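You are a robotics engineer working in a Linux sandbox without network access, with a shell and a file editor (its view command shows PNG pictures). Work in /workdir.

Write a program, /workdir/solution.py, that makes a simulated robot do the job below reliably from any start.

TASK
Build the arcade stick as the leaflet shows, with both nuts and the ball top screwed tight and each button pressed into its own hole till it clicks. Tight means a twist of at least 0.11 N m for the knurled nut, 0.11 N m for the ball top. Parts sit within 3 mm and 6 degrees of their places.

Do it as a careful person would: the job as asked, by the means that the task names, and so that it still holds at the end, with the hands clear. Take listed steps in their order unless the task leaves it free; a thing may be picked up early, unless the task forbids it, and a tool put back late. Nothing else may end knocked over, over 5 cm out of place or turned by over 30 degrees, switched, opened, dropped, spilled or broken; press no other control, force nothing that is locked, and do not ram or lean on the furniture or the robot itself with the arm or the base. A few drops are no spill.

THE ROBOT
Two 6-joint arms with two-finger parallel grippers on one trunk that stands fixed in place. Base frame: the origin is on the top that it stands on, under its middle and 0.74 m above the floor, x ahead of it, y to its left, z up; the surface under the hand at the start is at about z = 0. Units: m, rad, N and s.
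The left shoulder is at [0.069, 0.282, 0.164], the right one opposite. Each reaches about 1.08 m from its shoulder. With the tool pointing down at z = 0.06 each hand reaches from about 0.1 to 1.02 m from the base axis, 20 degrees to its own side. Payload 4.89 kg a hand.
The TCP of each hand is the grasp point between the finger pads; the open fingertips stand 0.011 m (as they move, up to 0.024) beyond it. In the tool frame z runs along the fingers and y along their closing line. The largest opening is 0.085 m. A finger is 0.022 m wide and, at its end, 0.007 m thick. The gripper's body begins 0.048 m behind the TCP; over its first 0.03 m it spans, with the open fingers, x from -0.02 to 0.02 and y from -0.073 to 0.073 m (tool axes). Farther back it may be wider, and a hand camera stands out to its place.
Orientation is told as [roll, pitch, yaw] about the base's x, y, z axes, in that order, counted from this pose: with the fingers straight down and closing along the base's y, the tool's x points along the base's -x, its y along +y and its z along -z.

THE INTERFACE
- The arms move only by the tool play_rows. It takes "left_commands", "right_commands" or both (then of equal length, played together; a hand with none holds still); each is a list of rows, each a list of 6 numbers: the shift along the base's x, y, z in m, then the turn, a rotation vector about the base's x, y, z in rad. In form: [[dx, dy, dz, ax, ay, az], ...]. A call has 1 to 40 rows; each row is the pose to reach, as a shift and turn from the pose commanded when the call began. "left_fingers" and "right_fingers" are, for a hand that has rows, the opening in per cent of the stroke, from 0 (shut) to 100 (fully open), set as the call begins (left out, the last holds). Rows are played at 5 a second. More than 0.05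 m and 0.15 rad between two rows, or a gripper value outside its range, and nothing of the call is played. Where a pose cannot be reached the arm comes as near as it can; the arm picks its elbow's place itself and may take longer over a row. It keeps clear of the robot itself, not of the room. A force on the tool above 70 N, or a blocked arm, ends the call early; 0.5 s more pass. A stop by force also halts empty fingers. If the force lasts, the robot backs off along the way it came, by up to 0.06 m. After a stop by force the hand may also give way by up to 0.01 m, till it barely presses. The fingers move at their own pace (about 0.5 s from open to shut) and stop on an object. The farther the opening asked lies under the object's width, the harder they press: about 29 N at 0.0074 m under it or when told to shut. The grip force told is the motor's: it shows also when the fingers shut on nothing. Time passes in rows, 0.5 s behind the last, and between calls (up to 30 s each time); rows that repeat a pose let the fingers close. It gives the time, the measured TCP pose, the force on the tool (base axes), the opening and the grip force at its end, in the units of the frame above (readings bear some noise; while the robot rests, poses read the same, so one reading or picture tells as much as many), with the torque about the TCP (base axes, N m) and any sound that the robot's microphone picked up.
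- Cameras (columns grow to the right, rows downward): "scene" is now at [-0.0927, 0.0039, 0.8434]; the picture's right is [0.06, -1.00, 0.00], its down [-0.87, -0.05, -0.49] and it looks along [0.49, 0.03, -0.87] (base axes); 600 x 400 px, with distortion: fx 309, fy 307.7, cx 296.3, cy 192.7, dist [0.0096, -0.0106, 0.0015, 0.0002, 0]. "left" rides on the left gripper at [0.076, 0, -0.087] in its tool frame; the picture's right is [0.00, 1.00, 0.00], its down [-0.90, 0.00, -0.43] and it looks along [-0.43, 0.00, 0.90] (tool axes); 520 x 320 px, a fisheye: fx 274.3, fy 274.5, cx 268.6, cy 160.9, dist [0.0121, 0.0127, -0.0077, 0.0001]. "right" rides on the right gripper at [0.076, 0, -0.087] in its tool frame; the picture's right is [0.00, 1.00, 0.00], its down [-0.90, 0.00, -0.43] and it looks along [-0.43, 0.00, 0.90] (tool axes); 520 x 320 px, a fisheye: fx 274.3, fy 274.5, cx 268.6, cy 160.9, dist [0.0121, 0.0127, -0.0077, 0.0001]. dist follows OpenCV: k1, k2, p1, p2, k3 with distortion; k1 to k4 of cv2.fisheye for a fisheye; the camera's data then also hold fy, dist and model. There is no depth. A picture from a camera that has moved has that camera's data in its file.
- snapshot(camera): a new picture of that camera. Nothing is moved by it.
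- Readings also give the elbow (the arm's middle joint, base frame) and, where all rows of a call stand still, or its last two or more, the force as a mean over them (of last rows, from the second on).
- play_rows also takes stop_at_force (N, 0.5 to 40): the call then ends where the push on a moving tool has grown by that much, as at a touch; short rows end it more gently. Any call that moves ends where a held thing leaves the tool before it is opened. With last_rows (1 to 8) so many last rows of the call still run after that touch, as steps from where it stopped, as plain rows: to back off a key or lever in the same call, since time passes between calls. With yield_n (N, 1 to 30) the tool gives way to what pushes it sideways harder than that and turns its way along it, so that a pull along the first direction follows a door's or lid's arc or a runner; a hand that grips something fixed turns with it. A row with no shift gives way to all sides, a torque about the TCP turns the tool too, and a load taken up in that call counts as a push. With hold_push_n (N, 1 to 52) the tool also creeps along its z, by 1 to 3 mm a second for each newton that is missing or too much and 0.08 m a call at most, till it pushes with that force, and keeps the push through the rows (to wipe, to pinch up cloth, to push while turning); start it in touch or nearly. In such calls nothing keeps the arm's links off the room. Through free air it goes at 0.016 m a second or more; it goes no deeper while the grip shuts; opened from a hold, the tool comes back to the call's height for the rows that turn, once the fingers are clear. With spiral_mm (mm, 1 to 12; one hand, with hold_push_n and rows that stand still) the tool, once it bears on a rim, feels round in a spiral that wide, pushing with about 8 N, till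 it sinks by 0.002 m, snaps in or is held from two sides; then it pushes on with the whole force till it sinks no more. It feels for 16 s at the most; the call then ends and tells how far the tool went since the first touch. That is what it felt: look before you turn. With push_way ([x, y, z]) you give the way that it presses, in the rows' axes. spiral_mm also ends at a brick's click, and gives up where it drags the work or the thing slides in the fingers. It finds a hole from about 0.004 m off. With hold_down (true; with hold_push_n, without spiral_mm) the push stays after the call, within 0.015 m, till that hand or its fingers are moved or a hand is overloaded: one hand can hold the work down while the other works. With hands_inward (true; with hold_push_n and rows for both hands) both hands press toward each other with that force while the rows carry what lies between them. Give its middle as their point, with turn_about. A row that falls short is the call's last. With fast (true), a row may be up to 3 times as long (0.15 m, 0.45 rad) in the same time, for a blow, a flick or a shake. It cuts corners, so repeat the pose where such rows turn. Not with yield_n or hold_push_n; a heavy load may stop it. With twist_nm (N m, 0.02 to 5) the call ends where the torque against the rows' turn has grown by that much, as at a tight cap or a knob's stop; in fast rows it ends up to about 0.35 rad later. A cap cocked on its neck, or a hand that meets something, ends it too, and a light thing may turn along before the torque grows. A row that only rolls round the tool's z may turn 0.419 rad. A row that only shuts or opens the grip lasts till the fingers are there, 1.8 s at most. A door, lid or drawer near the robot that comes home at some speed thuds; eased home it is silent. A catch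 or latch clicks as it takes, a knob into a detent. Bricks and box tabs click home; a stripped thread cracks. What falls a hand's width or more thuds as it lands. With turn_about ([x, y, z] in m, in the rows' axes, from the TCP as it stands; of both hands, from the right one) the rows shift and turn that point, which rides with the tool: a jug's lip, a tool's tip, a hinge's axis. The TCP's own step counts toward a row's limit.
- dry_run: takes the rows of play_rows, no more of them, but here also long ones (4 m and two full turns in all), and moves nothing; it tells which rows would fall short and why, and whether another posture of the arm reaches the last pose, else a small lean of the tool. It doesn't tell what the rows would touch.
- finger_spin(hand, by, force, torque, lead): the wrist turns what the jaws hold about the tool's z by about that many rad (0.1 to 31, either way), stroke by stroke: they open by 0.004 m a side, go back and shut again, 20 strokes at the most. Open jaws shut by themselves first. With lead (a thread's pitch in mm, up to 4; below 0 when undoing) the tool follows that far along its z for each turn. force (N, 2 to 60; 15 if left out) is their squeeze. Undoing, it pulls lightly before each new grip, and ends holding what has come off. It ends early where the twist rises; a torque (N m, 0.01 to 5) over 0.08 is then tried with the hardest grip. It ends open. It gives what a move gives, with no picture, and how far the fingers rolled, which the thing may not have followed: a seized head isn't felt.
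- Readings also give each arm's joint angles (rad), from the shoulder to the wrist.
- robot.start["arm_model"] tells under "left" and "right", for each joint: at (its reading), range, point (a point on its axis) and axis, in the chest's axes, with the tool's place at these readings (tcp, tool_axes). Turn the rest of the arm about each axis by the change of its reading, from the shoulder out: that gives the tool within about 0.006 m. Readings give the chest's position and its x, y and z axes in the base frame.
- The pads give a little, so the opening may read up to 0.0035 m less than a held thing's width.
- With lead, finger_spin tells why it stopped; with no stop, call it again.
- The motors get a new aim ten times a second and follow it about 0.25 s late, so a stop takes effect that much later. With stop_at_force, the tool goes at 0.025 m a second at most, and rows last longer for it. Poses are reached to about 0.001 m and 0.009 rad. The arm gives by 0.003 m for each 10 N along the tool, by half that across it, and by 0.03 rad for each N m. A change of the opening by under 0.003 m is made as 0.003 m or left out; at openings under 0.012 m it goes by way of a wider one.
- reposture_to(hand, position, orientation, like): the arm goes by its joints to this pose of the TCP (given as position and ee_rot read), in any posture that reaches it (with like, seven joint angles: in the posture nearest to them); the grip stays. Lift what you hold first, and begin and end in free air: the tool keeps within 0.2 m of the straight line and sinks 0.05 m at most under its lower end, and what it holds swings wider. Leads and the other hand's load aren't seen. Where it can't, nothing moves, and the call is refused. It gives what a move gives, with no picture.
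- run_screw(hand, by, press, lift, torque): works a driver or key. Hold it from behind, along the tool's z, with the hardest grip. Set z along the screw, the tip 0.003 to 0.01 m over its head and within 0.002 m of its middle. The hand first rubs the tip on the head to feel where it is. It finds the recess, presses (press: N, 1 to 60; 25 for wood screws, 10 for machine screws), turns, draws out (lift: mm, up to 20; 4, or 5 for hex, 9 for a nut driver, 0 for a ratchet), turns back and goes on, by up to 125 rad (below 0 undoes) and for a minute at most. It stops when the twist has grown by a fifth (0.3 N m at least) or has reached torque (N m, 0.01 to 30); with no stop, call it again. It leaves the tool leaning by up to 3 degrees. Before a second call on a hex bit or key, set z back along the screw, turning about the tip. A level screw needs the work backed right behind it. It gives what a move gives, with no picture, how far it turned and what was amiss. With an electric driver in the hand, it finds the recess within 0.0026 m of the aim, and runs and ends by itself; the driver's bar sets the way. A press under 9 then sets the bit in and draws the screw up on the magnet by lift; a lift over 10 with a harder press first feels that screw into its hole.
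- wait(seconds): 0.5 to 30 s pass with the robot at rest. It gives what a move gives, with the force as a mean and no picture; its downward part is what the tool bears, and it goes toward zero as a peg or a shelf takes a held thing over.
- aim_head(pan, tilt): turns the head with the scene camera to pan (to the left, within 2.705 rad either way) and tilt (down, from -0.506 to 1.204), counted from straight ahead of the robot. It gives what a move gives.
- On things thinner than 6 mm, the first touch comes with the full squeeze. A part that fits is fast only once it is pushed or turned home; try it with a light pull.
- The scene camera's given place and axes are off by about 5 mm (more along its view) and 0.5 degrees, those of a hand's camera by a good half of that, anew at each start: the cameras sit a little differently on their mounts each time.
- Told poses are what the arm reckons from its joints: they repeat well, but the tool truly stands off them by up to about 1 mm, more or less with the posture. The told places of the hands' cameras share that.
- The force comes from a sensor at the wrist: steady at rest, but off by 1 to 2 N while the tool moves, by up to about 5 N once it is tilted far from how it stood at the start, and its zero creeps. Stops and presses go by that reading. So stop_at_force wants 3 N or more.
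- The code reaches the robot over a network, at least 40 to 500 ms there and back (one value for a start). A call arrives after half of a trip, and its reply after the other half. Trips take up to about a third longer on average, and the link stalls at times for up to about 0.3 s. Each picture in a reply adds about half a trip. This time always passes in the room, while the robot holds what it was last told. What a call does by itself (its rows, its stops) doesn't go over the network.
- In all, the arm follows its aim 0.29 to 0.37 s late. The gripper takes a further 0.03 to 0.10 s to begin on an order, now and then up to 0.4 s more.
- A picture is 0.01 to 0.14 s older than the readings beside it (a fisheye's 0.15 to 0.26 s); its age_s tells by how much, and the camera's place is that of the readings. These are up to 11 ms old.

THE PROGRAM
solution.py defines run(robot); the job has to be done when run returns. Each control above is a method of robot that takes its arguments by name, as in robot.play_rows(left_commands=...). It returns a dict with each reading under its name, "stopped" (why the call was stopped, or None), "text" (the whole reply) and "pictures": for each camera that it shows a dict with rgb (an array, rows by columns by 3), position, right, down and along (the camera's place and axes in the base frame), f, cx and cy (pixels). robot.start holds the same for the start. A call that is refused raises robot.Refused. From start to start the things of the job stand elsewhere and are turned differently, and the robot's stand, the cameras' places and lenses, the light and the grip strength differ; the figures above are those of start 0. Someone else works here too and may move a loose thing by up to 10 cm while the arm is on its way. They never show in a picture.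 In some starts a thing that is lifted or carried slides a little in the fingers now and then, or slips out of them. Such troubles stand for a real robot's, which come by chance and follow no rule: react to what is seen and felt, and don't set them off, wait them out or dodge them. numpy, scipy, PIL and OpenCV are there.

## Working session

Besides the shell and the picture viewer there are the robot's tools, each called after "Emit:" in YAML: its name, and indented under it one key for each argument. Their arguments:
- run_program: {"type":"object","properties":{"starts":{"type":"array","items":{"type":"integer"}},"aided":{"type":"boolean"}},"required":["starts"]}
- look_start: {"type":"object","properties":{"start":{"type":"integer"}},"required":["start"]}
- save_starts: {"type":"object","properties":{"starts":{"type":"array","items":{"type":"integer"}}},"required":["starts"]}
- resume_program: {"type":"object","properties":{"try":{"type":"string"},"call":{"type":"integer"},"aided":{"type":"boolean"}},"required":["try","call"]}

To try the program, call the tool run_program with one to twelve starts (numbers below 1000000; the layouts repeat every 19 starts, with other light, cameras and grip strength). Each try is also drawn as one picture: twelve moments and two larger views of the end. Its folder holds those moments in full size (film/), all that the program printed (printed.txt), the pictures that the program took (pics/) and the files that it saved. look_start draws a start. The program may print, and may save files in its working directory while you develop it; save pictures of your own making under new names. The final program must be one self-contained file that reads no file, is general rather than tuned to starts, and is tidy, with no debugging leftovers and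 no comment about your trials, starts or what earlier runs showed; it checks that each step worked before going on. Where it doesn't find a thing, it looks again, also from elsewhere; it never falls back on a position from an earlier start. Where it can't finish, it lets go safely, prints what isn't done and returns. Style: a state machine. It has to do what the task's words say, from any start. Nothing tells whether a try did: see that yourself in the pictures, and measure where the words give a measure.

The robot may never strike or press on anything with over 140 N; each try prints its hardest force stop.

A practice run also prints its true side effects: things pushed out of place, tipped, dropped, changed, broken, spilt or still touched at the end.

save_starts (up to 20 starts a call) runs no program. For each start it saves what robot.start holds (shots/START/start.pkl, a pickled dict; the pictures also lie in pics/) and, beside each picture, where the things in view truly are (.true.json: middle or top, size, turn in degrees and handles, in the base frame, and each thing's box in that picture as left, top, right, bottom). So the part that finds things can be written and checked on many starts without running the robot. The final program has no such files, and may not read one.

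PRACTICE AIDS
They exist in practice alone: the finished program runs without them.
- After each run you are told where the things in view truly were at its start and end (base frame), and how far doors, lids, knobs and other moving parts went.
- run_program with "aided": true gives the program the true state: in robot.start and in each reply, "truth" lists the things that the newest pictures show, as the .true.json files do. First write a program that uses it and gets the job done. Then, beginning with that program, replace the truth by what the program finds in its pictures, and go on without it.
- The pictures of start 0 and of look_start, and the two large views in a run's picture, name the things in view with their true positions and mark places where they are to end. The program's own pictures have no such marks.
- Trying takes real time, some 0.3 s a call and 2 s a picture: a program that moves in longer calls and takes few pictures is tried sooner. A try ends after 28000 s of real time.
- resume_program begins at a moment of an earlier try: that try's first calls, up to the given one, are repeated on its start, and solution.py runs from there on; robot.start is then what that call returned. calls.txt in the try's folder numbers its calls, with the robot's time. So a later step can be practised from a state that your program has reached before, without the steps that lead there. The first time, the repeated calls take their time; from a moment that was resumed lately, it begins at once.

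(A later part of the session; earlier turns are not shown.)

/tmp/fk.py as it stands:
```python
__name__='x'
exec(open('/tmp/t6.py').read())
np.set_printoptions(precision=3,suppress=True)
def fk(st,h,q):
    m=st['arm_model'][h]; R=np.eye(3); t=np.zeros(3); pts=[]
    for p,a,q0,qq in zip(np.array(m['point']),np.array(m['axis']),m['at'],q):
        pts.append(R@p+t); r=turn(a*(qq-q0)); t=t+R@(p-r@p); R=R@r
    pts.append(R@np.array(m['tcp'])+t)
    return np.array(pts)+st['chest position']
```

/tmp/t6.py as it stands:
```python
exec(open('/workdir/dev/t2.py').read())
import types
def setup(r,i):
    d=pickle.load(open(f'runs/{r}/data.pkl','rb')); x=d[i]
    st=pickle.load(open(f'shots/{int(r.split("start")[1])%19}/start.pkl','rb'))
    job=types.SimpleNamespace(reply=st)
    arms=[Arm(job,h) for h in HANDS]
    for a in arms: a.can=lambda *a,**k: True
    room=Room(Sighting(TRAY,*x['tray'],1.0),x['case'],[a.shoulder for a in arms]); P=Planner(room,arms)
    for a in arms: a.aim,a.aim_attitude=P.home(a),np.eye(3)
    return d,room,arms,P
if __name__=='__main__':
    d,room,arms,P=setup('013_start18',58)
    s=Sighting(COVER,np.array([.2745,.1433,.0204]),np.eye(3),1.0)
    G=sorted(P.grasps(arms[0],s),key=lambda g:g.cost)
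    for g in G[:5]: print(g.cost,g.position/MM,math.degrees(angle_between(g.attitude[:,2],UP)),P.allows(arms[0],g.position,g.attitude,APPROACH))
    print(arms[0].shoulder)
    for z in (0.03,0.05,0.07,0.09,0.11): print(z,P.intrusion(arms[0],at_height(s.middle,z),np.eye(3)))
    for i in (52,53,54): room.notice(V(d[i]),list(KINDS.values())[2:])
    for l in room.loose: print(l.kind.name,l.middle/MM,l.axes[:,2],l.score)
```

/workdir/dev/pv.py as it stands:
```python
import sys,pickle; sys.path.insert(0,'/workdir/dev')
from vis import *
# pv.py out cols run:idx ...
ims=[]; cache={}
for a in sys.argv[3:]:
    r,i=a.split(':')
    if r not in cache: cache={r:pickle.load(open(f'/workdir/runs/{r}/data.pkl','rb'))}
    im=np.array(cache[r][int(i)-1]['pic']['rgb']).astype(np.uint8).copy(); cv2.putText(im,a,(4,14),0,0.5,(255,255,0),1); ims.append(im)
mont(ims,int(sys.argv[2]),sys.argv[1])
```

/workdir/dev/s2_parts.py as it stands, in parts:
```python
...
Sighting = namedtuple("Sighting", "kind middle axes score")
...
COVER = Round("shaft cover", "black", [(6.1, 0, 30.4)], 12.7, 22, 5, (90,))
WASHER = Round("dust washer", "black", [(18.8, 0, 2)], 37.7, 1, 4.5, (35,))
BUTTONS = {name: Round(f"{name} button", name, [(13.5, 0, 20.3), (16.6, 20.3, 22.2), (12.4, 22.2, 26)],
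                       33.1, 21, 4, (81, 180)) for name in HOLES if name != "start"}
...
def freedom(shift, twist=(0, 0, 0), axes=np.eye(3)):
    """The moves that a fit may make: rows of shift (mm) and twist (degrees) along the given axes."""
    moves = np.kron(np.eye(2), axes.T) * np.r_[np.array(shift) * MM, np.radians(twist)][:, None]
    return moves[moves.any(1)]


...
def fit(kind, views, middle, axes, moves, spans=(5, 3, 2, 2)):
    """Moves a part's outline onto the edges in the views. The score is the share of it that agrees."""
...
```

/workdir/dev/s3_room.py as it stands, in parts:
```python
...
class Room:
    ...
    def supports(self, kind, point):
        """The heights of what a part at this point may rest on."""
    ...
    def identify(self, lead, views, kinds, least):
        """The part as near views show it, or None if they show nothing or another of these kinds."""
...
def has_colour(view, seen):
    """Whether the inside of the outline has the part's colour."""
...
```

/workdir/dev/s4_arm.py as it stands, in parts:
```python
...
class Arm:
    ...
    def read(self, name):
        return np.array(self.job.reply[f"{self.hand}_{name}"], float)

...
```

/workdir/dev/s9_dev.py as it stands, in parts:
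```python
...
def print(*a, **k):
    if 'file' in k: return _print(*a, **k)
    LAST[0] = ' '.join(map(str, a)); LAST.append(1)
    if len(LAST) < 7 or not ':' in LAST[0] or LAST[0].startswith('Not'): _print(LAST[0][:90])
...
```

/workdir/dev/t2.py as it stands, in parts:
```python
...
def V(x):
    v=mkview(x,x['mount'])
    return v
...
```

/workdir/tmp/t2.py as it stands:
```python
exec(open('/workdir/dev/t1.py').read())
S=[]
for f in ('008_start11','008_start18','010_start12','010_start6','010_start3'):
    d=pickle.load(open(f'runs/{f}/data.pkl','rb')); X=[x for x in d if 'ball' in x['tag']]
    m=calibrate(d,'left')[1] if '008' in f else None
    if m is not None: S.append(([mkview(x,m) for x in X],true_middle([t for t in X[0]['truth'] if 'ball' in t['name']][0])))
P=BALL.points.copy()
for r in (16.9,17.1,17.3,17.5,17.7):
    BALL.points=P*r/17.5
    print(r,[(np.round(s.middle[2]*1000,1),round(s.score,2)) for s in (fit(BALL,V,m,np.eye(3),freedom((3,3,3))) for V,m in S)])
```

Emit:
run_program:
  starts: [5700,5701,5702,5703,5704,5707,5709,5711,5713,5715,5717,5718]

```text
start 5700: the program ran to its end; ended at 1359 s after 594 calls; force stops 0; side effects: none; picture: runs/029_start5700/film.png
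truly, at the start (base frame, m): arcade stick case middle [0.363, 0.0, 0.034], turned -91.0 degrees; lever unit middle [0.43, 0.214, 0.041], turned 72.0 degrees; shaft cover middle [0.285, 0.328, 0.02], turned -167.0 degrees; dust washer middle [0.376, 0.3, 0.018], turned -91.0 degrees; knurled nut middle [0.25, 0.185, 0.012], turned -116.0 degrees; knurled nut middle [0.25, 0.257, 0.012], turned -145.0 degrees; ball top middle [0.435, 0.313, 0.021], turned -19.0 degrees; small start button middle [0.489, 0.035, 0.019], turned -68.0 degrees; green arcade button middle [0.464, -0.312, 0.019], turned 59.0 degrees; yellow arcade button middle [0.36, -0.185, 0.019], turned -91.0 degrees; red arcade button middle [0.249, -0.235, 0.019], turned 115.0 degrees; white arcade button middle [0.241, -0.301, 0.019], turned 163.0 degrees; blue arcade button middle [0.285, -0.184, 0.019], turned -91.0 degrees; orange arcade button middle [0.39, -0.31, 0.019], turned 143.0 degrees; microfibre cloth middle [0.453, 0.472, 0.019], its own corners [[0.443, 0.539, 0.001], [0.343, 0.473, 0.01], [0.379, 0.451, 0.049], [0.596, 0.472, 0.001]], 28% lying open; arcade stick leaflet middle [0.625, 0.0, 0.133], turned -90.0 degrees
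truly, at the end (base frame, m): arcade stick case middle [0.36, 0.001, 0.034], turned -90.0 degrees; lever unit middle [0.352, 0.063, 0.059], turned 90.0 degrees; shaft cover middle [0.352, 0.063, 0.071], turned -177.0 degrees; dust washer middle [0.352, 0.064, 0.057], turned -101.0 degrees; knurled nut middle [0.312, 0.063, 0.062], turned -99.0 degrees; knurled nut middle [0.392, 0.063, 0.062], turned -144.0 degrees; ball top middle [0.352, 0.063, 0.104], turned 1.0 degrees; small start button middle [0.418, 0.005, 0.047], turned -111.0 degrees; green arcade button middle [0.368, -0.021, 0.047], turned 96.0 degrees; yellow arcade button middle [0.38, -0.058, 0.047], turned -70.0 degrees; red arcade button middle [0.377, -0.095, 0.047], turned 135.0 degrees; white arcade button middle [0.329, -0.021, 0.047], turned -144.0 degrees; blue arcade button middle [0.341, -0.058, 0.047], turned -84.0 degrees; orange arcade button middle [0.338, -0.095, 0.047], turned 172.0 degrees; microfibre cloth middle [0.453, 0.472, 0.019], its own corners [[0.443, 0.539, 0.001], [0.343, 0.473, 0.01], [0.379, 0.451, 0.049], [0.596, 0.472, 0.001]], 28% lying open; grey job tray middle [0.363, 0.0, 0.011], turned -91.0 degrees
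insert: the ball top stopped at 37.9 mm
The arcade stick is built.

start 5701: the program ran to its end; ended at 1392 s after 614 calls; force stops 0; side effects: none; picture: runs/029_start5701/film.png
truly, at the start (base frame, m): arcade stick case middle [0.37, 0.05, 0.034], turned -90.0 degrees; lever unit middle [0.42, 0.25, 0.041], turned -90.0 degrees; shaft cover middle [0.222, 0.437, 0.015], turned 95.0 degrees; dust washer middle [0.38, 0.35, 0.018], turned -90.0 degrees; knurled nut middle [0.271, 0.26, 0.012], turned 93.0 degrees; knurled nut middle [0.244, 0.353, 0.012], turned -91.0 degrees; ball top middle [0.487, 0.369, 0.021], turned -14.0 degrees; small start button middle [0.493, -0.05, 0.019], turned 59.0 degrees; green arcade button middle [0.42, -0.291, 0.019], turned -146.0 degrees; yellow arcade button middle [0.37, -0.135, 0.019], turned -90.0 degrees; red arcade button middle [0.295, -0.199, 0.019], turned -90.0 degrees; white arcade button middle [0.122, -0.255, 0.014], turned -104.0 degrees; blue arcade button middle [0.26, -0.134, 0.019], turned 89.0 degrees; orange arcade button middle [0.48, -0.254, 0.019], turned -170.0 degrees; microfibre cloth middle [0.453, 0.522, 0.019], its own corners [[0.443, 0.589, 0.001], [0.343, 0.523, 0.01], [0.379, 0.501, 0.049], [0.596, 0.522, 0.001]], 28% lying open; arcade stick leaflet middle [0.625, 0.05, 0.133], turned -90.0 degrees
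truly, at the end (base frame, m): arcade stick case middle [0.368, 0.051, 0.034], turned -89.0 degrees; lever unit middle [0.358, 0.112, 0.059], turned -89.0 degrees; shaft cover middle [0.358, 0.112, 0.071], turned 102.0 degrees; dust washer middle [0.359, 0.112, 0.057], turned -88.0 degrees; knurled nut middle [0.398, 0.113, 0.062], turned 76.0 degrees; knurled nut middle [0.318, 0.112, 0.062], turned -132.0 degrees; ball top middle [0.358, 0.112, 0.104], turned -169.0 degrees; small start button middle [0.426, 0.056, 0.047], turned 68.0 degrees; green arcade button middle [0.376, 0.029, 0.047], turned -100.0 degrees; yellow arcade button middle [0.389, -0.008, 0.047], turned -80.0 degrees; red arcade button middle [0.386, -0.045, 0.047], turned -80.0 degrees; white arcade button middle [0.337, 0.028, 0.047], turned -74.0 degrees; blue arcade button middle [0.35, -0.009, 0.047], turned 104.0 degrees; orange arcade button middle [0.347, -0.046, 0.047], turned -143.0 degrees; microfibre cloth middle [0.453, 0.522, 0.019], its own corners [[0.443, 0.589, 0.001], [0.343, 0.523, 0.01], [0.379, 0.501, 0.049], [0.596, 0.522, 0.001]], 28% lying open; grey job tray middle [0.37, 0.05, 0.011], turned -90.0 degrees
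pick: the fingers closed to 0.0 mm on the lever unit
The arcade stick is built.

start 5702: the program ran to its end; ended at 1565 s after 588 calls; force stops 0; side effects: none; picture: runs/029_start5702/film.png
truly, at the start (base frame, m): arcade stick case middle [0.32, 0.0, 0.034], turned -90.0 degrees; lever unit middle [0.367, 0.175, 0.041], turned 92.0 degrees; shaft cover middle [0.187, 0.243, 0.02], turned 69.0 degrees; dust washer middle [0.33, 0.3, 0.018], turned -90.0 degrees; knurled nut middle [0.218, 0.192, 0.012], turned 23.0 degrees; knurled nut middle [0.27, 0.262, 0.012], turned -99.0 degrees; ball top middle [0.445, 0.298, 0.021], turned 146.0 degrees; small start button middle [0.387, -0.19, 0.019], turned -100.0 degrees; green arcade button middle [0.372, -0.303, 0.019], turned -35.0 degrees; yellow arcade button middle [0.32, -0.185, 0.019], turned -90.0 degrees; red arcade button middle [0.189, -0.256, 0.019], turned -124.0 degrees; white arcade button middle [0.245, -0.389, 0.014], turned 8.0 degrees; blue arcade button middle [0.224, -0.188, 0.019], turned 57.0 degrees; orange arcade button middle [0.444, -0.325, 0.019], turned 63.0 degrees; arcade stick leaflet middle [0.575, 0.0, 0.133], turned -90.0 degrees; microfibre cloth middle [0.403, 0.472, 0.019], its own corners [[0.393, 0.539, 0.001], [0.293, 0.473, 0.01], [0.329, 0.451, 0.049], [0.546, 0.472, 0.001]], 28% lying open
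truly, at the end (base frame, m): arcade stick case middle [0.318, 0.001, 0.034], turned -89.0 degrees; lever unit middle [0.309, 0.062, 0.059], turned 91.0 degrees; shaft cover middle [0.308, 0.062, 0.071], turned 87.0 degrees; dust washer middle [0.308, 0.062, 0.057], turned -99.0 degrees; knurled nut middle [0.349, 0.063, 0.062], turned 37.0 degrees; knurled nut middle [0.269, 0.062, 0.062], turned -167.0 degrees; ball top middle [0.309, 0.062, 0.104], turned 151.0 degrees; small start button middle [0.376, 0.006, 0.047], turned -81.0 degrees; green arcade button middle [0.326, -0.021, 0.047], turned 20.0 degrees; yellow arcade button middle [0.339, -0.058, 0.047], turned -80.0 degrees; red arcade button middle [0.335, -0.095, 0.047], turned -103.0 degrees; white arcade button middle [0.287, -0.022, 0.047], turned 69.0 degrees; blue arcade button middle [0.3, -0.058, 0.047], turned 67.0 degrees; orange arcade button middle [0.296, -0.095, 0.047], turned 103.0 degrees; microfibre cloth middle [0.403, 0.472, 0.019], its own corners [[0.393, 0.539, 0.001], [0.293, 0.473, 0.01], [0.329, 0.451, 0.049], [0.546, 0.472, 0.001]], 28% lying open; grey job tray middle [0.32, 0.0, 0.011], turned -90.0 degrees
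The arcade stick is built.

start 5703: the program ran to its end; ended at 1604 s after 711 calls; force stops 0; side effects: none; picture: runs/029_start5703/film.png
truly, at the start (base frame, m): arcade stick case middle [0.359, 0.02, 0.034], turned -180.0 degrees; lever unit middle [0.42, 0.15, 0.041], turned -90.0 degrees; shaft cover middle [0.234, 0.275, 0.02], turned 35.0 degrees; dust washer middle [0.381, 0.248, 0.018], turned -87.0 degrees; knurled nut middle [0.3, 0.135, 0.012], turned -90.0 degrees; knurled nut middle [0.283, 0.298, 0.012], turned 132.0 degrees; ball top middle [0.315, 0.241, 0.022], turned -99.0 degrees; small start button middle [0.351, -0.16, 0.019], turned 0.0 degrees; green arcade button middle [0.486, -0.34, 0.019], turned -25.0 degrees; yellow arcade button middle [0.431, -0.103, 0.019], turned -87.0 degrees; red arcade button middle [0.165, -0.299, 0.014], turned 75.0 degrees; white arcade button middle [0.206, -0.451, 0.014], turned -164.0 degrees; blue arcade button middle [0.295, -0.235, 0.019], turned -90.0 degrees; orange arcade button middle [0.407, -0.323, 0.019], turned 148.0 degrees; arcade stick leaflet middle [0.625, -0.05, 0.133], turned -90.0 degrees; microfibre cloth middle [0.453, 0.422, 0.019], its own corners [[0.443, 0.489, 0.001], [0.343, 0.423, 0.01], [0.379, 0.401, 0.049], [0.596, 0.422, 0.001]], 28% lying open
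truly, at the end (base frame, m): arcade stick case middle [0.359, 0.021, 0.034], turned -179.0 degrees; lever unit middle [0.421, 0.03, 0.059], turned -179.0 degrees; shaft cover middle [0.421, 0.03, 0.071], turned 21.0 degrees; dust washer middle [0.422, 0.031, 0.057], turned -166.0 degrees; knurled nut middle [0.421, -0.01, 0.062], turned -103.0 degrees; knurled nut middle [0.42, 0.07, 0.062], turned 125.0 degrees; ball top middle [0.421, 0.03, 0.104], turned -75.0 degrees; small start button middle [0.364, -0.037, 0.047], turned 9.0 degrees; green arcade button middle [0.337, 0.013, 0.047], turned 21.0 degrees; yellow arcade button middle [0.3, 0.0, 0.047], turned -92.0 degrees; red arcade button middle [0.263, 0.004, 0.047], turned 76.0 degrees; white arcade button middle [0.336, 0.052, 0.047], turned -95.0 degrees; blue arcade button middle [0.299, 0.039, 0.047], turned -53.0 degrees; orange arcade button middle [0.262, 0.043, 0.047], turned -152.0 degrees; microfibre cloth middle [0.453, 0.422, 0.019], its own corners [[0.443, 0.489, 0.001], [0.343, 0.423, 0.01], [0.379, 0.401, 0.049], [0.596, 0.422, 0.001]], 28% lying open; grey job tray middle [0.37, -0.05, 0.011], turned -90.0 degrees
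The arcade stick is built.

start 5704: the program ran to its end; ended at 1795 s after 735 calls; force stops 0; side effects: none; picture: runs/029_start5704/film.png
truly, at the start (base frame, m): arcade stick case middle [0.362, -0.098, 0.034], turned -177.0 degrees; lever unit middle [0.42, 0.1, 0.041], turned -90.0 degrees; shaft cover middle [0.255, 0.194, 0.02], turned 167.0 degrees; dust washer middle [0.38, 0.2, 0.018], turned -90.0 degrees; knurled nut middle [0.279, 0.086, 0.012], turned -55.0 degrees; knurled nut middle [0.233, 0.126, 0.012], turned 57.0 degrees; ball top middle [0.367, 0.337, 0.017], turned 5.0 degrees; small start button middle [0.473, -0.271, 0.019], turned 141.0 degrees; green arcade button middle [0.474, -0.333, 0.019], turned -16.0 degrees; yellow arcade button middle [0.419, -0.269, 0.019], turned 9.0 degrees; red arcade button middle [0.253, -0.347, 0.019], turned 23.0 degrees; white arcade button middle [0.315, -0.531, 0.014], turned -54.0 degrees; blue arcade button middle [0.269, -0.287, 0.019], turned 23.0 degrees; orange arcade button middle [0.473, -0.401, 0.019], turned -154.0 degrees; arcade stick leaflet middle [0.625, -0.1, 0.133], turned -90.0 degrees; microfibre cloth middle [0.453, 0.372, 0.019], its own corners [[0.443, 0.439, 0.001], [0.343, 0.375, 0.011], [0.379, 0.352, 0.048], [0.596, 0.372, 0.001]], 28% lying open
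truly, at the end (base frame, m): arcade stick case middle [0.361, -0.096, 0.034], turned -176.0 degrees; lever unit middle [0.422, -0.082, 0.059], turned -176.0 degrees; shaft cover middle [0.422, -0.083, 0.071], turned 110.0 degrees; dust washer middle [0.421, -0.083, 0.057], turned -155.0 degrees; knurled nut middle [0.425, -0.123, 0.062], turned -109.0 degrees; knurled nut middle [0.419, -0.043, 0.062], turned -156.0 degrees; ball top middle [0.422, -0.082, 0.104], turned 164.0 degrees; small start button middle [0.37, -0.153, 0.047], turned 158.0 degrees; green arcade button middle [0.34, -0.105, 0.047], turned 14.0 degrees; yellow arcade button middle [0.304, -0.12, 0.047], turned 25.0 degrees; red arcade button middle [0.267, -0.119, 0.047], turned 79.0 degrees; white arcade button middle [0.337, -0.066, 0.047], turned 27.0 degrees; blue arcade button middle [0.301, -0.081, 0.047], turned 53.0 degrees; orange arcade button middle [0.264, -0.08, 0.047], turned -99.0 degrees; microfibre cloth middle [0.453, 0.372, 0.019], its own corners [[0.443, 0.439, 0.001], [0.342, 0.375, 0.011], [0.379, 0.352, 0.049], [0.596, 0.372, 0.001]], 28% lying open; grey job tray middle [0.37, -0.1, 0.011], turned -90.0 degrees
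The arcade stick is built.

start 5707: the program ran to its end; ended at 1301 s after 571 calls; force stops 0; side effects: none; picture: runs/029_start5707/film.png
truly, at the start (base frame, m): arcade stick case middle [0.37, 0.0, 0.034], turned -90.0 degrees; lever unit middle [0.469, 0.218, 0.041], turned 176.0 degrees; shaft cover middle [0.262, 0.296, 0.02], turned 123.0 degrees; dust washer middle [0.38, 0.3, 0.018], turned -90.0 degrees; knurled nut middle [0.164, 0.196, 0.007], turned -105.0 degrees; knurled nut middle [0.309, 0.224, 0.012], turned -76.0 degrees; ball top middle [0.478, 0.341, 0.021], turned 23.0 degrees; small start button middle [0.485, -0.19, 0.019], turned -114.0 degrees; green arcade button middle [0.343, -0.34, 0.019], turned -84.0 degrees; yellow arcade button middle [0.498, -0.099, 0.019], turned 0.0 degrees; red arcade button middle [0.269, -0.247, 0.019], turned -169.0 degrees; white arcade button middle [0.204, -0.385, 0.014], turned 67.0 degrees; blue arcade button middle [0.295, -0.185, 0.019], turned -90.0 degrees; orange arcade button middle [0.415, -0.282, 0.019], turned -39.0 degrees; arcade stick leaflet middle [0.625, 0.0, 0.133], turned -90.0 degrees; microfibre cloth middle [0.453, 0.472, 0.019], its own corners [[0.443, 0.539, 0.001], [0.343, 0.473, 0.01], [0.379, 0.451, 0.049], [0.596, 0.472, 0.001]], 28% lying open
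truly, at the end (base frame, m): arcade stick case middle [0.367, 0.001, 0.034], turned -89.0 degrees; lever unit middle [0.357, 0.062, 0.059], turned 91.0 degrees; shaft cover middle [0.357, 0.062, 0.071], turned 115.0 degrees; dust washer middle [0.358, 0.062, 0.057], turned -99.0 degrees; knurled nut middle [0.397, 0.064, 0.062], turned -76.0 degrees; knurled nut middle [0.318, 0.062, 0.062], turned -75.0 degrees; ball top middle [0.357, 0.062, 0.104], turned 106.0 degrees; small start button middle [0.425, 0.006, 0.047], turned -94.0 degrees; green arcade button middle [0.376, -0.021, 0.047], turned -29.0 degrees; yellow arcade button middle [0.388, -0.058, 0.047], turned 9.0 degrees; red arcade button middle [0.385, -0.095, 0.047], turned -149.0 degrees; white arcade button middle [0.337, -0.022, 0.047], turned 106.0 degrees; blue arcade button middle [0.349, -0.059, 0.047], turned -82.0 degrees; orange arcade button middle [0.346, -0.096, 0.047], turned -9.0 degrees; microfibre cloth middle [0.453, 0.472, 0.019], its own corners [[0.443, 0.539, 0.001], [0.343, 0.473, 0.01], [0.379, 0.451, 0.049], [0.596, 0.472, 0.001]], 28% lying open; grey job tray middle [0.37, 0.0, 0.011], turned -90.0 degrees
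pick: the fingers closed to 0.0 mm on the lever unit
The arcade stick is built.

start 5709: the program ran to its end; ended at 1387 s after 610 calls; force stops 0; side effects: none; picture: runs/029_start5709/film.png
truly, at the start (base frame, m): arcade stick case middle [0.37, -0.1, 0.034], turned -90.0 degrees; lever unit middle [0.455, 0.121, 0.041], turned 5.0 degrees; shaft cover middle [0.292, 0.292, 0.015], turned 113.0 degrees; dust washer middle [0.38, 0.2, 0.018], turned -90.0 degrees; knurled nut middle [0.249, 0.086, 0.012], turned 39.0 degrees; knurled nut middle [0.165, 0.15, 0.007], turned -110.0 degrees; ball top middle [0.464, 0.24, 0.021], turned 105.0 degrees; small start button middle [0.488, -0.113, 0.019], turned -100.0 degrees; green arcade button middle [0.346, -0.422, 0.019], turned 85.0 degrees; yellow arcade button middle [0.37, -0.285, 0.019], turned -90.0 degrees; red arcade button middle [0.241, -0.324, 0.019], turned 87.0 degrees; white arcade button middle [0.24, -0.386, 0.019], turned 10.0 degrees; blue arcade button middle [0.295, -0.285, 0.019], turned -90.0 degrees; orange arcade button middle [0.456, -0.397, 0.019], turned -109.0 degrees; arcade stick leaflet middle [0.625, -0.1, 0.133], turned -90.0 degrees; microfibre cloth middle [0.453, 0.372, 0.019], its own corners [[0.443, 0.439, 0.001], [0.343, 0.373, 0.01], [0.379, 0.352, 0.049], [0.596, 0.372, 0.001]], 28% lying open
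truly, at the end (base frame, m): arcade stick case middle [0.369, -0.098, 0.034], turned -89.0 degrees; lever unit middle [0.36, -0.037, 0.059], turned 91.0 degrees; shaft cover middle [0.359, -0.037, 0.071], turned 113.0 degrees; dust washer middle [0.359, -0.037, 0.057], turned -79.0 degrees; knurled nut middle [0.32, -0.037, 0.062], turned 32.0 degrees; knurled nut middle [0.4, -0.036, 0.062], turned -87.0 degrees; ball top middle [0.36, -0.037, 0.104], turned 17.0 degrees; small start button middle [0.427, -0.094, 0.047], turned -91.0 degrees; green arcade button middle [0.377, -0.12, 0.047], turned 143.0 degrees; yellow arcade button middle [0.389, -0.157, 0.047], turned -74.0 degrees; red arcade button middle [0.386, -0.194, 0.047], turned 114.0 degrees; white arcade button middle [0.338, -0.121, 0.047], turned 38.0 degrees; blue arcade button middle [0.35, -0.158, 0.047], turned -75.0 degrees; orange arcade button middle [0.347, -0.195, 0.047], turned -74.0 degrees; microfibre cloth middle [0.453, 0.372, 0.019], its own corners [[0.443, 0.439, 0.001], [0.343, 0.373, 0.01], [0.379, 0.352, 0.049], [0.596, 0.372, 0.001]], 28% lying open; grey job tray middle [0.37, -0.1, 0.011], turned -90.0 degrees
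The arcade stick is built.

start 5711: the program ran to its end; ended at 1695 s after 772 calls; force stops 0; side effects: none; picture: runs/029_start5711/film.png
truly, at the start (base frame, m): arcade stick case middle [0.37, 0.0, 0.034], turned -90.0 degrees; lever unit middle [0.42, 0.2, 0.041], turned -90.0 degrees; shaft cover middle [0.306, 0.249, 0.02], turned -24.0 degrees; dust washer middle [0.38, 0.3, 0.018], turned -90.0 degrees; knurled nut middle [0.345, 0.226, 0.012], turned -64.0 degrees; knurled nut middle [0.195, 0.314, 0.008], turned -104.0 degrees; ball top middle [0.477, 0.342, 0.022], turned 150.0 degrees; small start button middle [0.494, -0.051, 0.019], turned -24.0 degrees; green arcade button middle [0.459, -0.294, 0.019], turned -25.0 degrees; yellow arcade button middle [0.382, -0.169, 0.019], turned 163.0 degrees; red arcade button middle [0.149, -0.232, 0.014], turned -120.0 degrees; white arcade button middle [0.336, -0.33, 0.019], turned 115.0 degrees; blue arcade button middle [0.295, -0.185, 0.019], turned -90.0 degrees; orange arcade button middle [0.37, -0.249, 0.019], turned -90.0 degrees; arcade stick leaflet middle [0.625, 0.0, 0.133], turned -90.0 degrees; microfibre cloth middle [0.453, 0.472, 0.019], its own corners [[0.443, 0.539, 0.001], [0.343, 0.473, 0.01], [0.379, 0.451, 0.049], [0.596, 0.472, 0.001]], 28% lying open
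truly, at the end (base frame, m): arcade stick case middle [0.368, 0.002, 0.034], turned -89.0 degrees; lever unit middle [0.359, 0.064, 0.059], turned -89.0 degrees; shaft cover middle [0.359, 0.063, 0.071], turned -12.0 degrees; dust washer middle [0.359, 0.063, 0.057], turned -100.0 degrees; knurled nut middle [0.319, 0.063, 0.062], turned -54.0 degrees; knurled nut middle [0.399, 0.064, 0.062], turned 29.0 degrees; ball top middle [0.359, 0.064, 0.104], turned 139.0 degrees; small start button middle [0.426, 0.006, 0.047], turned -22.0 degrees; green arcade button middle [0.376, -0.02, 0.047], turned 4.0 degrees; yellow arcade button middle [0.389, -0.057, 0.047], turned 134.0 degrees; red arcade button middle [0.385, -0.094, 0.047], turned -120.0 degrees; white arcade button middle [0.337, -0.021, 0.047], turned 170.0 degrees; blue arcade button middle [0.35, -0.058, 0.047], turned -79.0 degrees; orange arcade button middle [0.346, -0.095, 0.047], turned -60.0 degrees; microfibre cloth middle [0.453, 0.472, 0.019], its own corners [[0.443, 0.539, 0.001], [0.343, 0.473, 0.01], [0.379, 0.451, 0.049], [0.596, 0.472, 0.001]], 28% lying open; grey job tray middle [0.37, 0.0, 0.011], turned -90.0 degrees
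carry: the left arm stopped short (stopped in row 7 (left hand): the held thing left the t
missing: the lever unit is not in its place
The arcade stick is built.

start 5713: the program ran to its end; ended at 1838 s after 690 calls; force stops 0; side effects: none; picture: runs/029_start5713/film.png
truly, at the start (base frame, m): arcade stick case middle [0.375, -0.022, 0.034], turned 8.0 degrees; lever unit middle [0.42, 0.15, 0.041], turned -90.0 degrees; shaft cover middle [0.208, 0.318, 0.015], turned 50.0 degrees; dust washer middle [0.38, 0.25, 0.018], turned -90.0 degrees; knurled nut middle [0.144, 0.155, 0.007], turned -52.0 degrees; knurled nut middle [0.311, 0.248, 0.012], turned 76.0 degrees; ball top middle [0.487, 0.336, 0.017], turned -3.0 degrees; small start button middle [0.448, -0.265, 0.019], turned -90.0 degrees; green arcade button middle [0.348, -0.331, 0.019], turned -143.0 degrees; yellow arcade button middle [0.348, -0.235, 0.019], turned -120.0 degrees; red arcade button middle [0.251, -0.298, 0.019], turned -136.0 degrees; white arcade button middle [0.188, -0.374, 0.014], turned 98.0 degrees; blue arcade button middle [0.24, -0.237, 0.019], turned 89.0 degrees; orange arcade button middle [0.422, -0.362, 0.019], turned -65.0 degrees; arcade stick leaflet middle [0.625, -0.05, 0.133], turned -90.0 degrees; microfibre cloth middle [0.453, 0.422, 0.019], its own corners [[0.443, 0.489, 0.001], [0.343, 0.423, 0.01], [0.379, 0.402, 0.049], [0.596, 0.422, 0.001]], 28% lying open
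truly, at the end (base frame, m): arcade stick case middle [0.374, -0.02, 0.034], turned 7.0 degrees; lever unit middle [0.314, -0.036, 0.059], turned -172.0 degrees; shaft cover middle [0.314, -0.036, 0.071], turned 14.0 degrees; dust washer middle [0.315, -0.036, 0.057], turned -162.0 degrees; knurled nut middle [0.309, 0.004, 0.062], turned -81.0 degrees; knurled nut middle [0.319, -0.076, 0.062], turned 12.0 degrees; ball top middle [0.314, -0.036, 0.104], turned 57.0 degrees; small start button middle [0.363, 0.037, 0.047], turned -55.0 degrees; green arcade button middle [0.395, -0.009, 0.047], turned -103.0 degrees; yellow arcade button middle [0.43, 0.007, 0.047], turned -97.0 degrees; red arcade button middle [0.467, 0.008, 0.047], turned -102.0 degrees; white arcade button middle [0.4, -0.048, 0.047], turned 118.0 degrees; blue arcade button middle [0.435, -0.031, 0.047], turned 99.0 degrees; orange arcade button middle [0.473, -0.03, 0.047], turned -24.0 degrees; microfibre cloth middle [0.453, 0.422, 0.019], its own corners [[0.443, 0.489, 0.001], [0.343, 0.423, 0.01], [0.379, 0.402, 0.049], [0.596, 0.422, 0.001]], 28% lying open; grey job tray middle [0.37, -0.05, 0.011], turned -90.0 degrees
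pick: the fingers closed to 0.0 mm on the knurled nut
The arcade stick is built.

start 5715: the program ran to its end; ended at 1493 s after 687 calls; force stops 0; side effects: none; picture: runs/029_start5715/film.png
truly, at the start (base frame, m): arcade stick case middle [0.37, -0.05, 0.034], turned -90.0 degrees; lever unit middle [0.438, 0.14, 0.041], turned 89.0 degrees; shaft cover middle [0.146, 0.236, 0.015], turned -99.0 degrees; dust washer middle [0.38, 0.25, 0.018], turned -90.0 degrees; knurled nut middle [0.3, 0.135, 0.012], turned -90.0 degrees; knurled nut middle [0.245, 0.297, 0.012], turned 50.0 degrees; ball top middle [0.5, 0.233, 0.022], turned -27.0 degrees; small start button middle [0.448, -0.265, 0.019], turned -90.0 degrees; green arcade button middle [0.496, -0.35, 0.019], turned -169.0 degrees; yellow arcade button middle [0.415, -0.22, 0.019], turned -98.0 degrees; red arcade button middle [0.189, -0.328, 0.014], turned 147.0 degrees; white arcade button middle [0.248, -0.379, 0.019], turned -7.0 degrees; blue arcade button middle [0.262, -0.248, 0.019], turned 35.0 degrees; orange arcade button middle [0.332, -0.298, 0.019], turned -114.0 degrees; arcade stick leaflet middle [0.625, -0.05, 0.133], turned -90.0 degrees; microfibre cloth middle [0.453, 0.422, 0.019], its own corners [[0.443, 0.489, 0.001], [0.343, 0.423, 0.01], [0.379, 0.401, 0.049], [0.596, 0.422, 0.001]], 28% lying open
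truly, at the end (base frame, m): arcade stick case middle [0.368, -0.048, 0.034], turned -89.0 degrees; lever unit middle [0.358, 0.014, 0.059], turned 91.0 degrees; shaft cover middle [0.358, 0.014, 0.071], turned -75.0 degrees; dust washer middle [0.357, 0.014, 0.057], turned -89.0 degrees; knurled nut middle [0.398, 0.014, 0.062], turned -53.0 degrees; knurled nut middle [0.319, 0.013, 0.062], turned 106.0 degrees; ball top middle [0.358, 0.014, 0.104], turned 154.0 degrees; small start button middle [0.425, -0.043, 0.047], turned -60.0 degrees; green arcade button middle [0.376, -0.07, 0.047], turned -129.0 degrees; yellow arcade button middle [0.389, -0.107, 0.047], turned -36.0 degrees; red arcade button middle [0.385, -0.144, 0.047], turned 166.0 degrees; white arcade button middle [0.337, -0.071, 0.047], turned 27.0 degrees; blue arcade button middle [0.35, -0.108, 0.047], turned 56.0 degrees; orange arcade button middle [0.346, -0.145, 0.047], turned -90.0 degrees; microfibre cloth middle [0.453, 0.422, 0.019], its own corners [[0.443, 0.489, 0.001], [0.343, 0.423, 0.01], [0.379, 0.401, 0.049], [0.596, 0.422, 0.001]], 28% lying open; grey job tray middle [0.37, -0.05, 0.011], turned -90.0 degrees
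The arcade stick is built.

start 5717: the program ran to its end; ended at 1684 s after 653 calls; force stops 0; side effects: none; picture: runs/029_start5717/film.png
truly, at the start (base frame, m): arcade stick case middle [0.37, -0.05, 0.034], turned -90.0 degrees; lever unit middle [0.375, 0.155, 0.041], turned -77.0 degrees; shaft cover middle [0.255, 0.169, 0.02], turned -172.0 degrees; dust washer middle [0.38, 0.25, 0.018], turned -90.0 degrees; knurled nut middle [0.199, 0.167, 0.007], turned 39.0 degrees; knurled nut middle [0.235, 0.294, 0.012], turned 159.0 degrees; ball top middle [0.485, 0.248, 0.021], turned -23.0 degrees; small start button middle [0.491, -0.224, 0.019], turned -32.0 degrees; green arcade button middle [0.482, -0.289, 0.019], turned 19.0 degrees; yellow arcade button middle [0.399, -0.233, 0.019], turned 73.0 degrees; red arcade button middle [0.239, -0.282, 0.019], turned -122.0 degrees; white arcade button middle [0.317, -0.375, 0.019], turned 51.0 degrees; blue arcade button middle [0.309, -0.236, 0.019], turned -128.0 degrees; orange arcade button middle [0.383, -0.293, 0.019], turned -118.0 degrees; arcade stick leaflet middle [0.625, -0.05, 0.133], turned -90.0 degrees; microfibre cloth middle [0.453, 0.422, 0.019], its own corners [[0.443, 0.489, 0.001], [0.343, 0.423, 0.01], [0.379, 0.401, 0.049], [0.596, 0.422, 0.001]], 28% lying open
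truly, at the end (base frame, m): arcade stick case middle [0.368, -0.045, 0.034], turned -89.0 degrees; lever unit middle [0.36, 0.017, 0.059], turned -89.0 degrees; shaft cover middle [0.36, 0.017, 0.071], turned -146.0 degrees; dust washer middle [0.36, 0.017, 0.057], turned -90.0 degrees; knurled nut middle [0.399, 0.017, 0.062], turned -145.0 degrees; knurled nut middle [0.319, 0.016, 0.062], turned 153.0 degrees; ball top middle [0.36, 0.017, 0.104], turned -10.0 degrees; small start button middle [0.426, -0.041, 0.047], turned -5.0 degrees; green arcade button middle [0.376, -0.067, 0.047], turned 49.0 degrees; yellow arcade button middle [0.389, -0.104, 0.047], turned 96.0 degrees; red arcade button middle [0.385, -0.141, 0.047], turned -96.0 degrees; white arcade button middle [0.337, -0.068, 0.047], turned 98.0 degrees; blue arcade button middle [0.35, -0.104, 0.047], turned -112.0 degrees; orange arcade button middle [0.346, -0.142, 0.047], turned -85.0 degrees; microfibre cloth middle [0.453, 0.422, 0.019], its own corners [[0.443, 0.489, 0.001], [0.343, 0.423, 0.01], [0.379, 0.401, 0.049], [0.596, 0.422, 0.001]], 28% lying open; grey job tray middle [0.37, -0.05, 0.011], turned -90.0 degrees
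pick: the left arm stopped short (stopped in row 4 (left hand): the held thing left the to
insert: the ball top stopped at 44.6 mm
The arcade stick is built.

start 5718: the program ran to its end; ended at 1419 s after 624 calls; force stops 0; side effects: none; picture: runs/029_start5718/film.png
truly, at the start (base frame, m): arcade stick case middle [0.32, -0.1, 0.034], turned -90.0 degrees; lever unit middle [0.335, 0.101, 0.041], turned -31.0 degrees; shaft cover middle [0.206, 0.249, 0.02], turned -90.0 degrees; dust washer middle [0.33, 0.2, 0.018], turned -90.0 degrees; knurled nut middle [0.201, 0.101, 0.012], turned 69.0 degrees; knurled nut middle [0.191, 0.162, 0.012], turned -20.0 degrees; ball top middle [0.43, 0.226, 0.021], turned 8.0 degrees; small start button middle [0.436, -0.227, 0.019], turned -151.0 degrees; green arcade button middle [0.397, -0.429, 0.019], turned 143.0 degrees; yellow arcade button middle [0.32, -0.285, 0.019], turned -90.0 degrees; red arcade button middle [0.202, -0.338, 0.019], turned -46.0 degrees; blue arcade button middle [0.245, -0.285, 0.019], turned -90.0 degrees; orange arcade button middle [0.343, -0.43, 0.019], turned 85.0 degrees; arcade stick leaflet middle [0.575, -0.1, 0.133], turned -90.0 degrees; grey job tray middle [0.32, -0.1, 0.011], turned -90.0 degrees
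truly, at the end (base frame, m): arcade stick case middle [0.319, -0.1, 0.034], turned -90.0 degrees; lever unit middle [0.31, -0.037, 0.059], turned -90.0 degrees; shaft cover middle [0.206, 0.249, 0.02], turned -90.0 degrees; dust washer middle [0.33, 0.2, 0.018], turned -90.0 degrees; knurled nut middle [0.271, -0.038, 0.062], turned 122.0 degrees; knurled nut middle [0.351, -0.037, 0.062], turned -18.0 degrees; ball top middle [0.43, 0.226, 0.021], turned 8.0 degrees; small start button middle [0.436, -0.227, 0.019], turned -151.0 degrees; green arcade button middle [0.397, -0.429, 0.019], turned 143.0 degrees; yellow arcade button middle [0.32, -0.285, 0.019], turned -90.0 degrees; red arcade button middle [0.202, -0.338, 0.019], turned -46.0 degrees; white arcade button middle [0.15, -0.51, 0.014], turned 151.0 degrees; blue arcade button middle [0.245, -0.285, 0.019], turned -90.0 degrees; orange arcade button middle [0.343, -0.43, 0.019], turned 85.0 degrees; microfibre cloth middle [0.403, 0.372, 0.019], its own corners [[0.393, 0.439, 0.001], [0.293, 0.373, 0.01], [0.329, 0.352, 0.049], [0.546, 0.372, 0.001]], 28% lying open; arcade stick leaflet middle [0.575, -0.1, 0.133], turned -90.0 degrees
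pick: something is in the left hand's way
pick: the fingers closed to 0.0 mm on the shaft cover
pick: the fingers closed to 0.0 mm on the shaft cover
pick: the fingers closed to 0.0 mm on the shaft cover
pick: the fingers closed to 0.0 mm on the shaft cover
Not done: shaft cover, dust washer, ball top, red button, yellow button, green button, sta
```

```bash
cd /workdir; grep -l "leant" runs/029*/log.txt; grep -v "^    row " runs/029_start5718/log.txt | cut -c1-170 | sed -n '1,200p'
```

```text
16 t28 p4 c5 calibrate mount [-2.6  0.6 -3.8  0.5  2.1 -8. ] case [  320.3   -99.     53.  -1565. ]
31 t53 p9 c8 survey tray [319.3 -99.4   0. ] gre0.77 ora0.87 sha0.39 sta0.92 yel0.88 bal0.68 blu0.88 red0.88 whi0.56 sta0.48 whi0.50
45 t78 p13 c4 calibrate mount [-2.9  0.7  6.9  1.7  2.4 -5.9] case [  319.6  -100.7    53.  -1561.4]
60 t104 p18 c9 survey tray [ 321.4 -101.1    0. ] gre0.77 ora0.87 sha0.32 sta0.92 yel0.62 bal0.68 blu0.69 red0.88 whi0.56 sta0.48 whi0.50 bal0.88 lev0.90 red0.74 whi0.49 
70 t120 p21 c7 find lever unit [335.  100.2  37.2] ax [  0   0 100] s0.78
76 t135 p21 c0 pick w 8.8 tilt 0 held [ -0.4   0.  -28.1]
79 t139 p22 c0 carry w 8.8 dx 0.1 lever unit [ -0.3  -0.  -28.1] ax [  0   0 100] s0.49
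    the left: [-0.0013, 0.0012, 0.0]; row 5 (left hand): sank/held z 83.0 w 8.8 F [ 1.7 -0.7 -2.8]
85 t155 p22 c0 insert z 83.0
90 t161 p23 c0 verify judge lever unit [310.5 -38.7  55.5] ax [  0   0 100] s0.63 off [-0.4  0.4  0. ] turned 0
103 t181 p27 c8 find knurled nut [190.5 161.   11.4] ax [  0   0 100] s0.61
106 t194 p27 c1 pick TROUBLE  something is in the left hand's way
117 t209 p30 c5 find knurled nut [200.2 100.1  11.4] ax [  0   0 100] s0.64
123 t224 p30 c1 pick w 16.5 tilt 17 held [  1.3  -0.  -23. ]
130 t240 p31 c2 set_down at [351.8 108.1  11.2] tilt 17
140 t253 p34 c7 find knurled nut [351.5 107.6  11.4] ax [  0   0 100] s0.64
146 t269 p34 c2 pick w 16.5 tilt 0 held [ -0.3  -0.  -21.3]
149 t272 p35 c0 carry w 16.5 dx 0.0 knurled nut [ -0.3   0.  -21.3] ax [  0   0 100] s0.49
152 t277 p35 c0 insert z 88.1
    [] rolled 19.199 z 84.3 w 24.5 F [ 0.1  0.8 -0.7]
    [] rolled 15.708 z 84.3 w 24.5 F [-0.4  0.9 -1.6]
    ['stopped: the twist at the wrist rose to the torque asked for'] rolled 2.478 z 83.7 w 24.8 F [ 0.3 -0.2 -0.4]
161 t436 p36 c0 verify judge knurled nut [270.6 -39.8  61.9] ax [  0   0 100] s0.70 off [0.3 0.2 0.2] turned 37
171 t450 p39 c8 find knurled nut [190.6 161.1  11.4] ax [  0   0 100] s0.53
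177 t466 p39 c1 pick w 16.5 tilt 17 held [  1.1  -0.  -22.7]
184 t483 p40 c3 set_down at [334.  104.1  11.6] tilt 17
194 t497 p43 c9 find knurled nut [333.8 103.6  11.4] ax [  0   0 100] s0.64
200 t514 p43 c2 pick w 16.0 tilt 0 held [  0.4  -0.  -20.9]
203 t517 p44 c0 carry w 16.0 dx -0.3 knurled nut [  0.1  -0.  -20.9] ax [  0   0 100] s0.53
208 t525 p44 c0 insert z 87.2
    [] rolled 19.199 z 83.3 w 24.5 F [-0.1  0.  -0.9]
    ['stopped: the twist at the wrist rose to the torque asked for'] rolled 18.099 z 81.9 w 24.5 F [ 0.1 -0.2 -0.7]
215 t672 p45 c0 verify judge knurled nut [349.4 -37.1  62. ] ax [  0   0 100] s0.74 off [0.1 0.2 0.4] turned 37
226 p48 refuted shaft cover [206.3 251.   15.2] ax [  0   0 100] s0.64
242 p53 refuted shaft cover [411.6 201.6  20.4] ax [  0   0 100] s0.51
299 p71 refuted shaft cover [ 504.7 -390.7    6.1] ax [  -1 -100    0] s0.48
315 p76 refuted shaft cover [ 459.7 -171.2   11.3] ax [  1 100   0] s0.48
334 t877 p82 c7 find shaft cover [ 470.3 -307.4   11.3] ax [   0 -100    0] s0.40
338 t889 p82 c0 pick TROUBLE  the fingers closed to 0.0 mm on the shaft cover
382 p96 refuted shaft cover [ 379.9 -307.5   11.3] ax [-100    1    0] s0.48
398 p101 refuted shaft cover [ 367.6 -450.7   11.3] ax [100   0   0] s0.47
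405 t1001 p103 c6 find shaft cover [ 469.9 -234.5   11.3] ax [   0 -100    0] s0.56
409 t1013 p103 c0 pick TROUBLE  the fingers closed to 0.0 mm on the shaft cover
417 t1024 p105 c5 find shaft cover [ 469.9 -236.9   11.3] ax [ -1 100   0] s0.66
421 t1036 p105 c0 pick TROUBLE  the fingers closed to 0.0 mm on the shaft cover
429 t1048 p107 c6 find shaft cover [ 469.8 -236.3   11.3] ax [   1 -100    0] s0.65
433 t1060 p107 c0 pick TROUBLE  the fingers closed to 0.0 mm on the shaft cover
443 t1076 p109 c6 find shaft cover [ 469.9 -237.9   11.3] ax [   2 -100    0] s0.60
447 t1088 p109 c0 pick TROUBLE  the fingers closed to 0.0 mm on the shaft cover
455 t1100 p111 c6 find shaft cover [ 469.9 -238.3   11.3] ax [ -1 100   0] s0.62
459 t1112 p111 c0 pick TROUBLE  the fingers closed to 0.0 mm on the shaft cover
467 t1124 p113 c6 find shaft cover [ 470.4 -238.2   11.3] ax [   2 -100    0] s0.56
471 t1136 p113 c0 pick TROUBLE  the fingers closed to 0.0 mm on the shaft cover
482 t1150 p116 c6 find shaft cover [ 468.4 -240.9   11.3] ax [   4 -100    0] s0.30
486 t1163 p116 c0 pick TROUBLE  the fingers closed to 0.0 mm on the shaft cover
499 t1180 p119 c7 find shaft cover [ 169.5 -302.2    6.1] ax [ -1 100   0] s0.39
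503 t1195 p119 c0 pick TROUBLE  something is in the right hand's way
533 t1240 p127 c8 find shaft cover [ 169.4 -302.2    6.1] ax [   1 -100    0] s0.38
536 t1252 p127 c0 pick TROUBLE  something is in the right hand's way
564 t1298 p135 c8 find shaft cover [ 169.4 -302.1    6.1] ax [ -1 100   0] s0.40
567 t1310 p135 c0 pick TROUBLE  something is in the right hand's way
587 t1343 p141 c8 find shaft cover [ 469.9 -294.4   11.3] ax [   0 -100    0] s0.60
591 t1356 p141 c0 pick TROUBLE  the fingers closed to 0.0 mm on the shaft cover
602 t1371 p144 c8 find shaft cover [ 470.1 -292.2   11.3] ax [  0 100   0] s0.59
606 t1384 p144 c0 pick TROUBLE  the fingers closed to 0.0 mm on the shaft cover
617 t1400 p147 c9 find shaft cover [ 469.9 -291.1   11.3] ax [ -1 100   0] s0.58
621 t1414 p147 c0 pick TROUBLE  the fingers closed to 0.0 mm on the shaft cover
624 t1419 p147 c0 finish 
```

```bash
cd /workdir; python3 dev/pv.py /tmp/a.png 3 029_start5718:46 029_start5718:47 029_start5718:48 029_start5718:27 029_start5718:105 029_start5718:119
```

```text
(no output)
```

```bash
cd /workdir; cat dev/t2.py; cat > /tmp/q.py <<'E'
exec(open('/tmp/fk.py').read())
d,room,arms,P=setup('029_start5718',46)
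for i in (45,46,47): print(d[i]['pos'],d[i]['att'][:,2],d[i]['att'][:,0])
views=[V(d[i]) for i in (45,46,47)]
lead=Sighting(COVER,np.array([.2063,.251,.0152]),np.eye(3),.64)
print(room.supports(COVER,lead.middle), (lead.middle-room.tray.middle)@room.tray.axes)
for m in ([.2063,.251,.0152],[.206,.249,.0204],[.2055,.2485,.0204]):
    for vs in (views,views[:1],views[1:2],views[2:]):
        s=fit(COVER,vs,np.array(m),np.eye(3),freedom((5,5,0)),(7,4,2,2)); print(m,len(vs),s.middle*1000,round(s.score,2),[bool(has_colour(v,s)) for v in views])
print(room.identify(lead,views,[COVER,WASHER,BUTTONS['start']],0.38))
E
python3 /tmp/q.py
```

```text
import sys,pickle,time,glob; sys.path.insert(0,'/workdir/dev')
exec(''.join(open(f'/workdir/dev/{n}.py').read() for n in ('s1_core','s2_parts','s3_room','s4_arm','s5_plan','s6_job')))
from vis import mont
np.set_printoptions(precision=1, suppress=True, linewidth=200)
exec(open('/workdir/dev/t1.py').read().split("from vis import mont")[1])
KINDS={k.name:k for k in [LEVER,NUT,COVER,WASHER,BALL,*BUTTONS.values()]}
BASES=[np.array([0.06,0.42,0.164]),np.array([0.06,-0.42,0.164])]
def room_of(x):
    return Room(Sighting(TRAY,*x['tray'],1.0),x['case'],BASES)
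def V(x):
    v=mkview(x,x['mount'])
    return v
def truths(x,kind): return [t for t in x['truth'] or [] if kind_of(t) is kind and ('button' in t['name'])==('button' in kind.name)]
[0.286 0.276 0.087] [ 0.47  -0.173  0.865] [ 0.813 -0.296 -0.501]
[0.251 0.181 0.087] [ 0.47  -0.174  0.865] [ 0.813 -0.297 -0.501]
[0.243 0.237 0.091] [ 0.472 -0.17   0.865] [ 0.813 -0.296 -0.502]
[0.005200000014156103, 0.0115] [-0.113  0.353  0.015]
[0.2063, 0.251, 0.0152] 3 [205.476 247.072  15.2  ] 0.41 [True, True, True]
[0.2063, 0.251, 0.0152] 1 [205.5   247.082  15.2  ] 0.67 [True, True, True]
[0.2063, 0.251, 0.0152] 1 [204.429 248.99   15.2  ] 0.52 [True, True, True]
[0.2063, 0.251, 0.0152] 1 [206.616 248.708  15.2  ] 0.38 [True, True, True]
[0.206, 0.249, 0.0204] 3 [206.713 247.739  20.4  ] 0.37 [True, True, True]
[0.206, 0.249, 0.0204] 1 [207.48  248.168  20.4  ] 0.55 [True, True, True]
[0.206, 0.249, 0.0204] 1 [205.078 247.467  20.4  ] 0.68 [True, True, True]
[0.206, 0.249, 0.0204] 1 [207.208 248.356  20.4  ] 0.37 [True, True, True]
[0.2055, 0.2485, 0.0204] 3 [206.671 247.676  20.4  ] 0.37 [True, True, True]
[0.2055, 0.2485, 0.0204] 1 [207.479 248.166  20.4  ] 0.56 [True, True, True]
[0.2055, 0.2485, 0.0204] 1 [205.074 247.465  20.4  ] 0.68 [True, True, True]
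[0.2055, 0.2485, 0.0204] 1 [207.201 248.359  20.4  ] 0.37 [True, True, True]
Sighting(kind=<x.Round object at 0x7f6cd46f6fd0>, middle=array([0.207, 0.248, 0.02 ]), axes=array([[1., 0., 0.],
       [0., 1., 0.],
       [0., 0., 1.]]), score=np.float64(0.38062648259713894))
```

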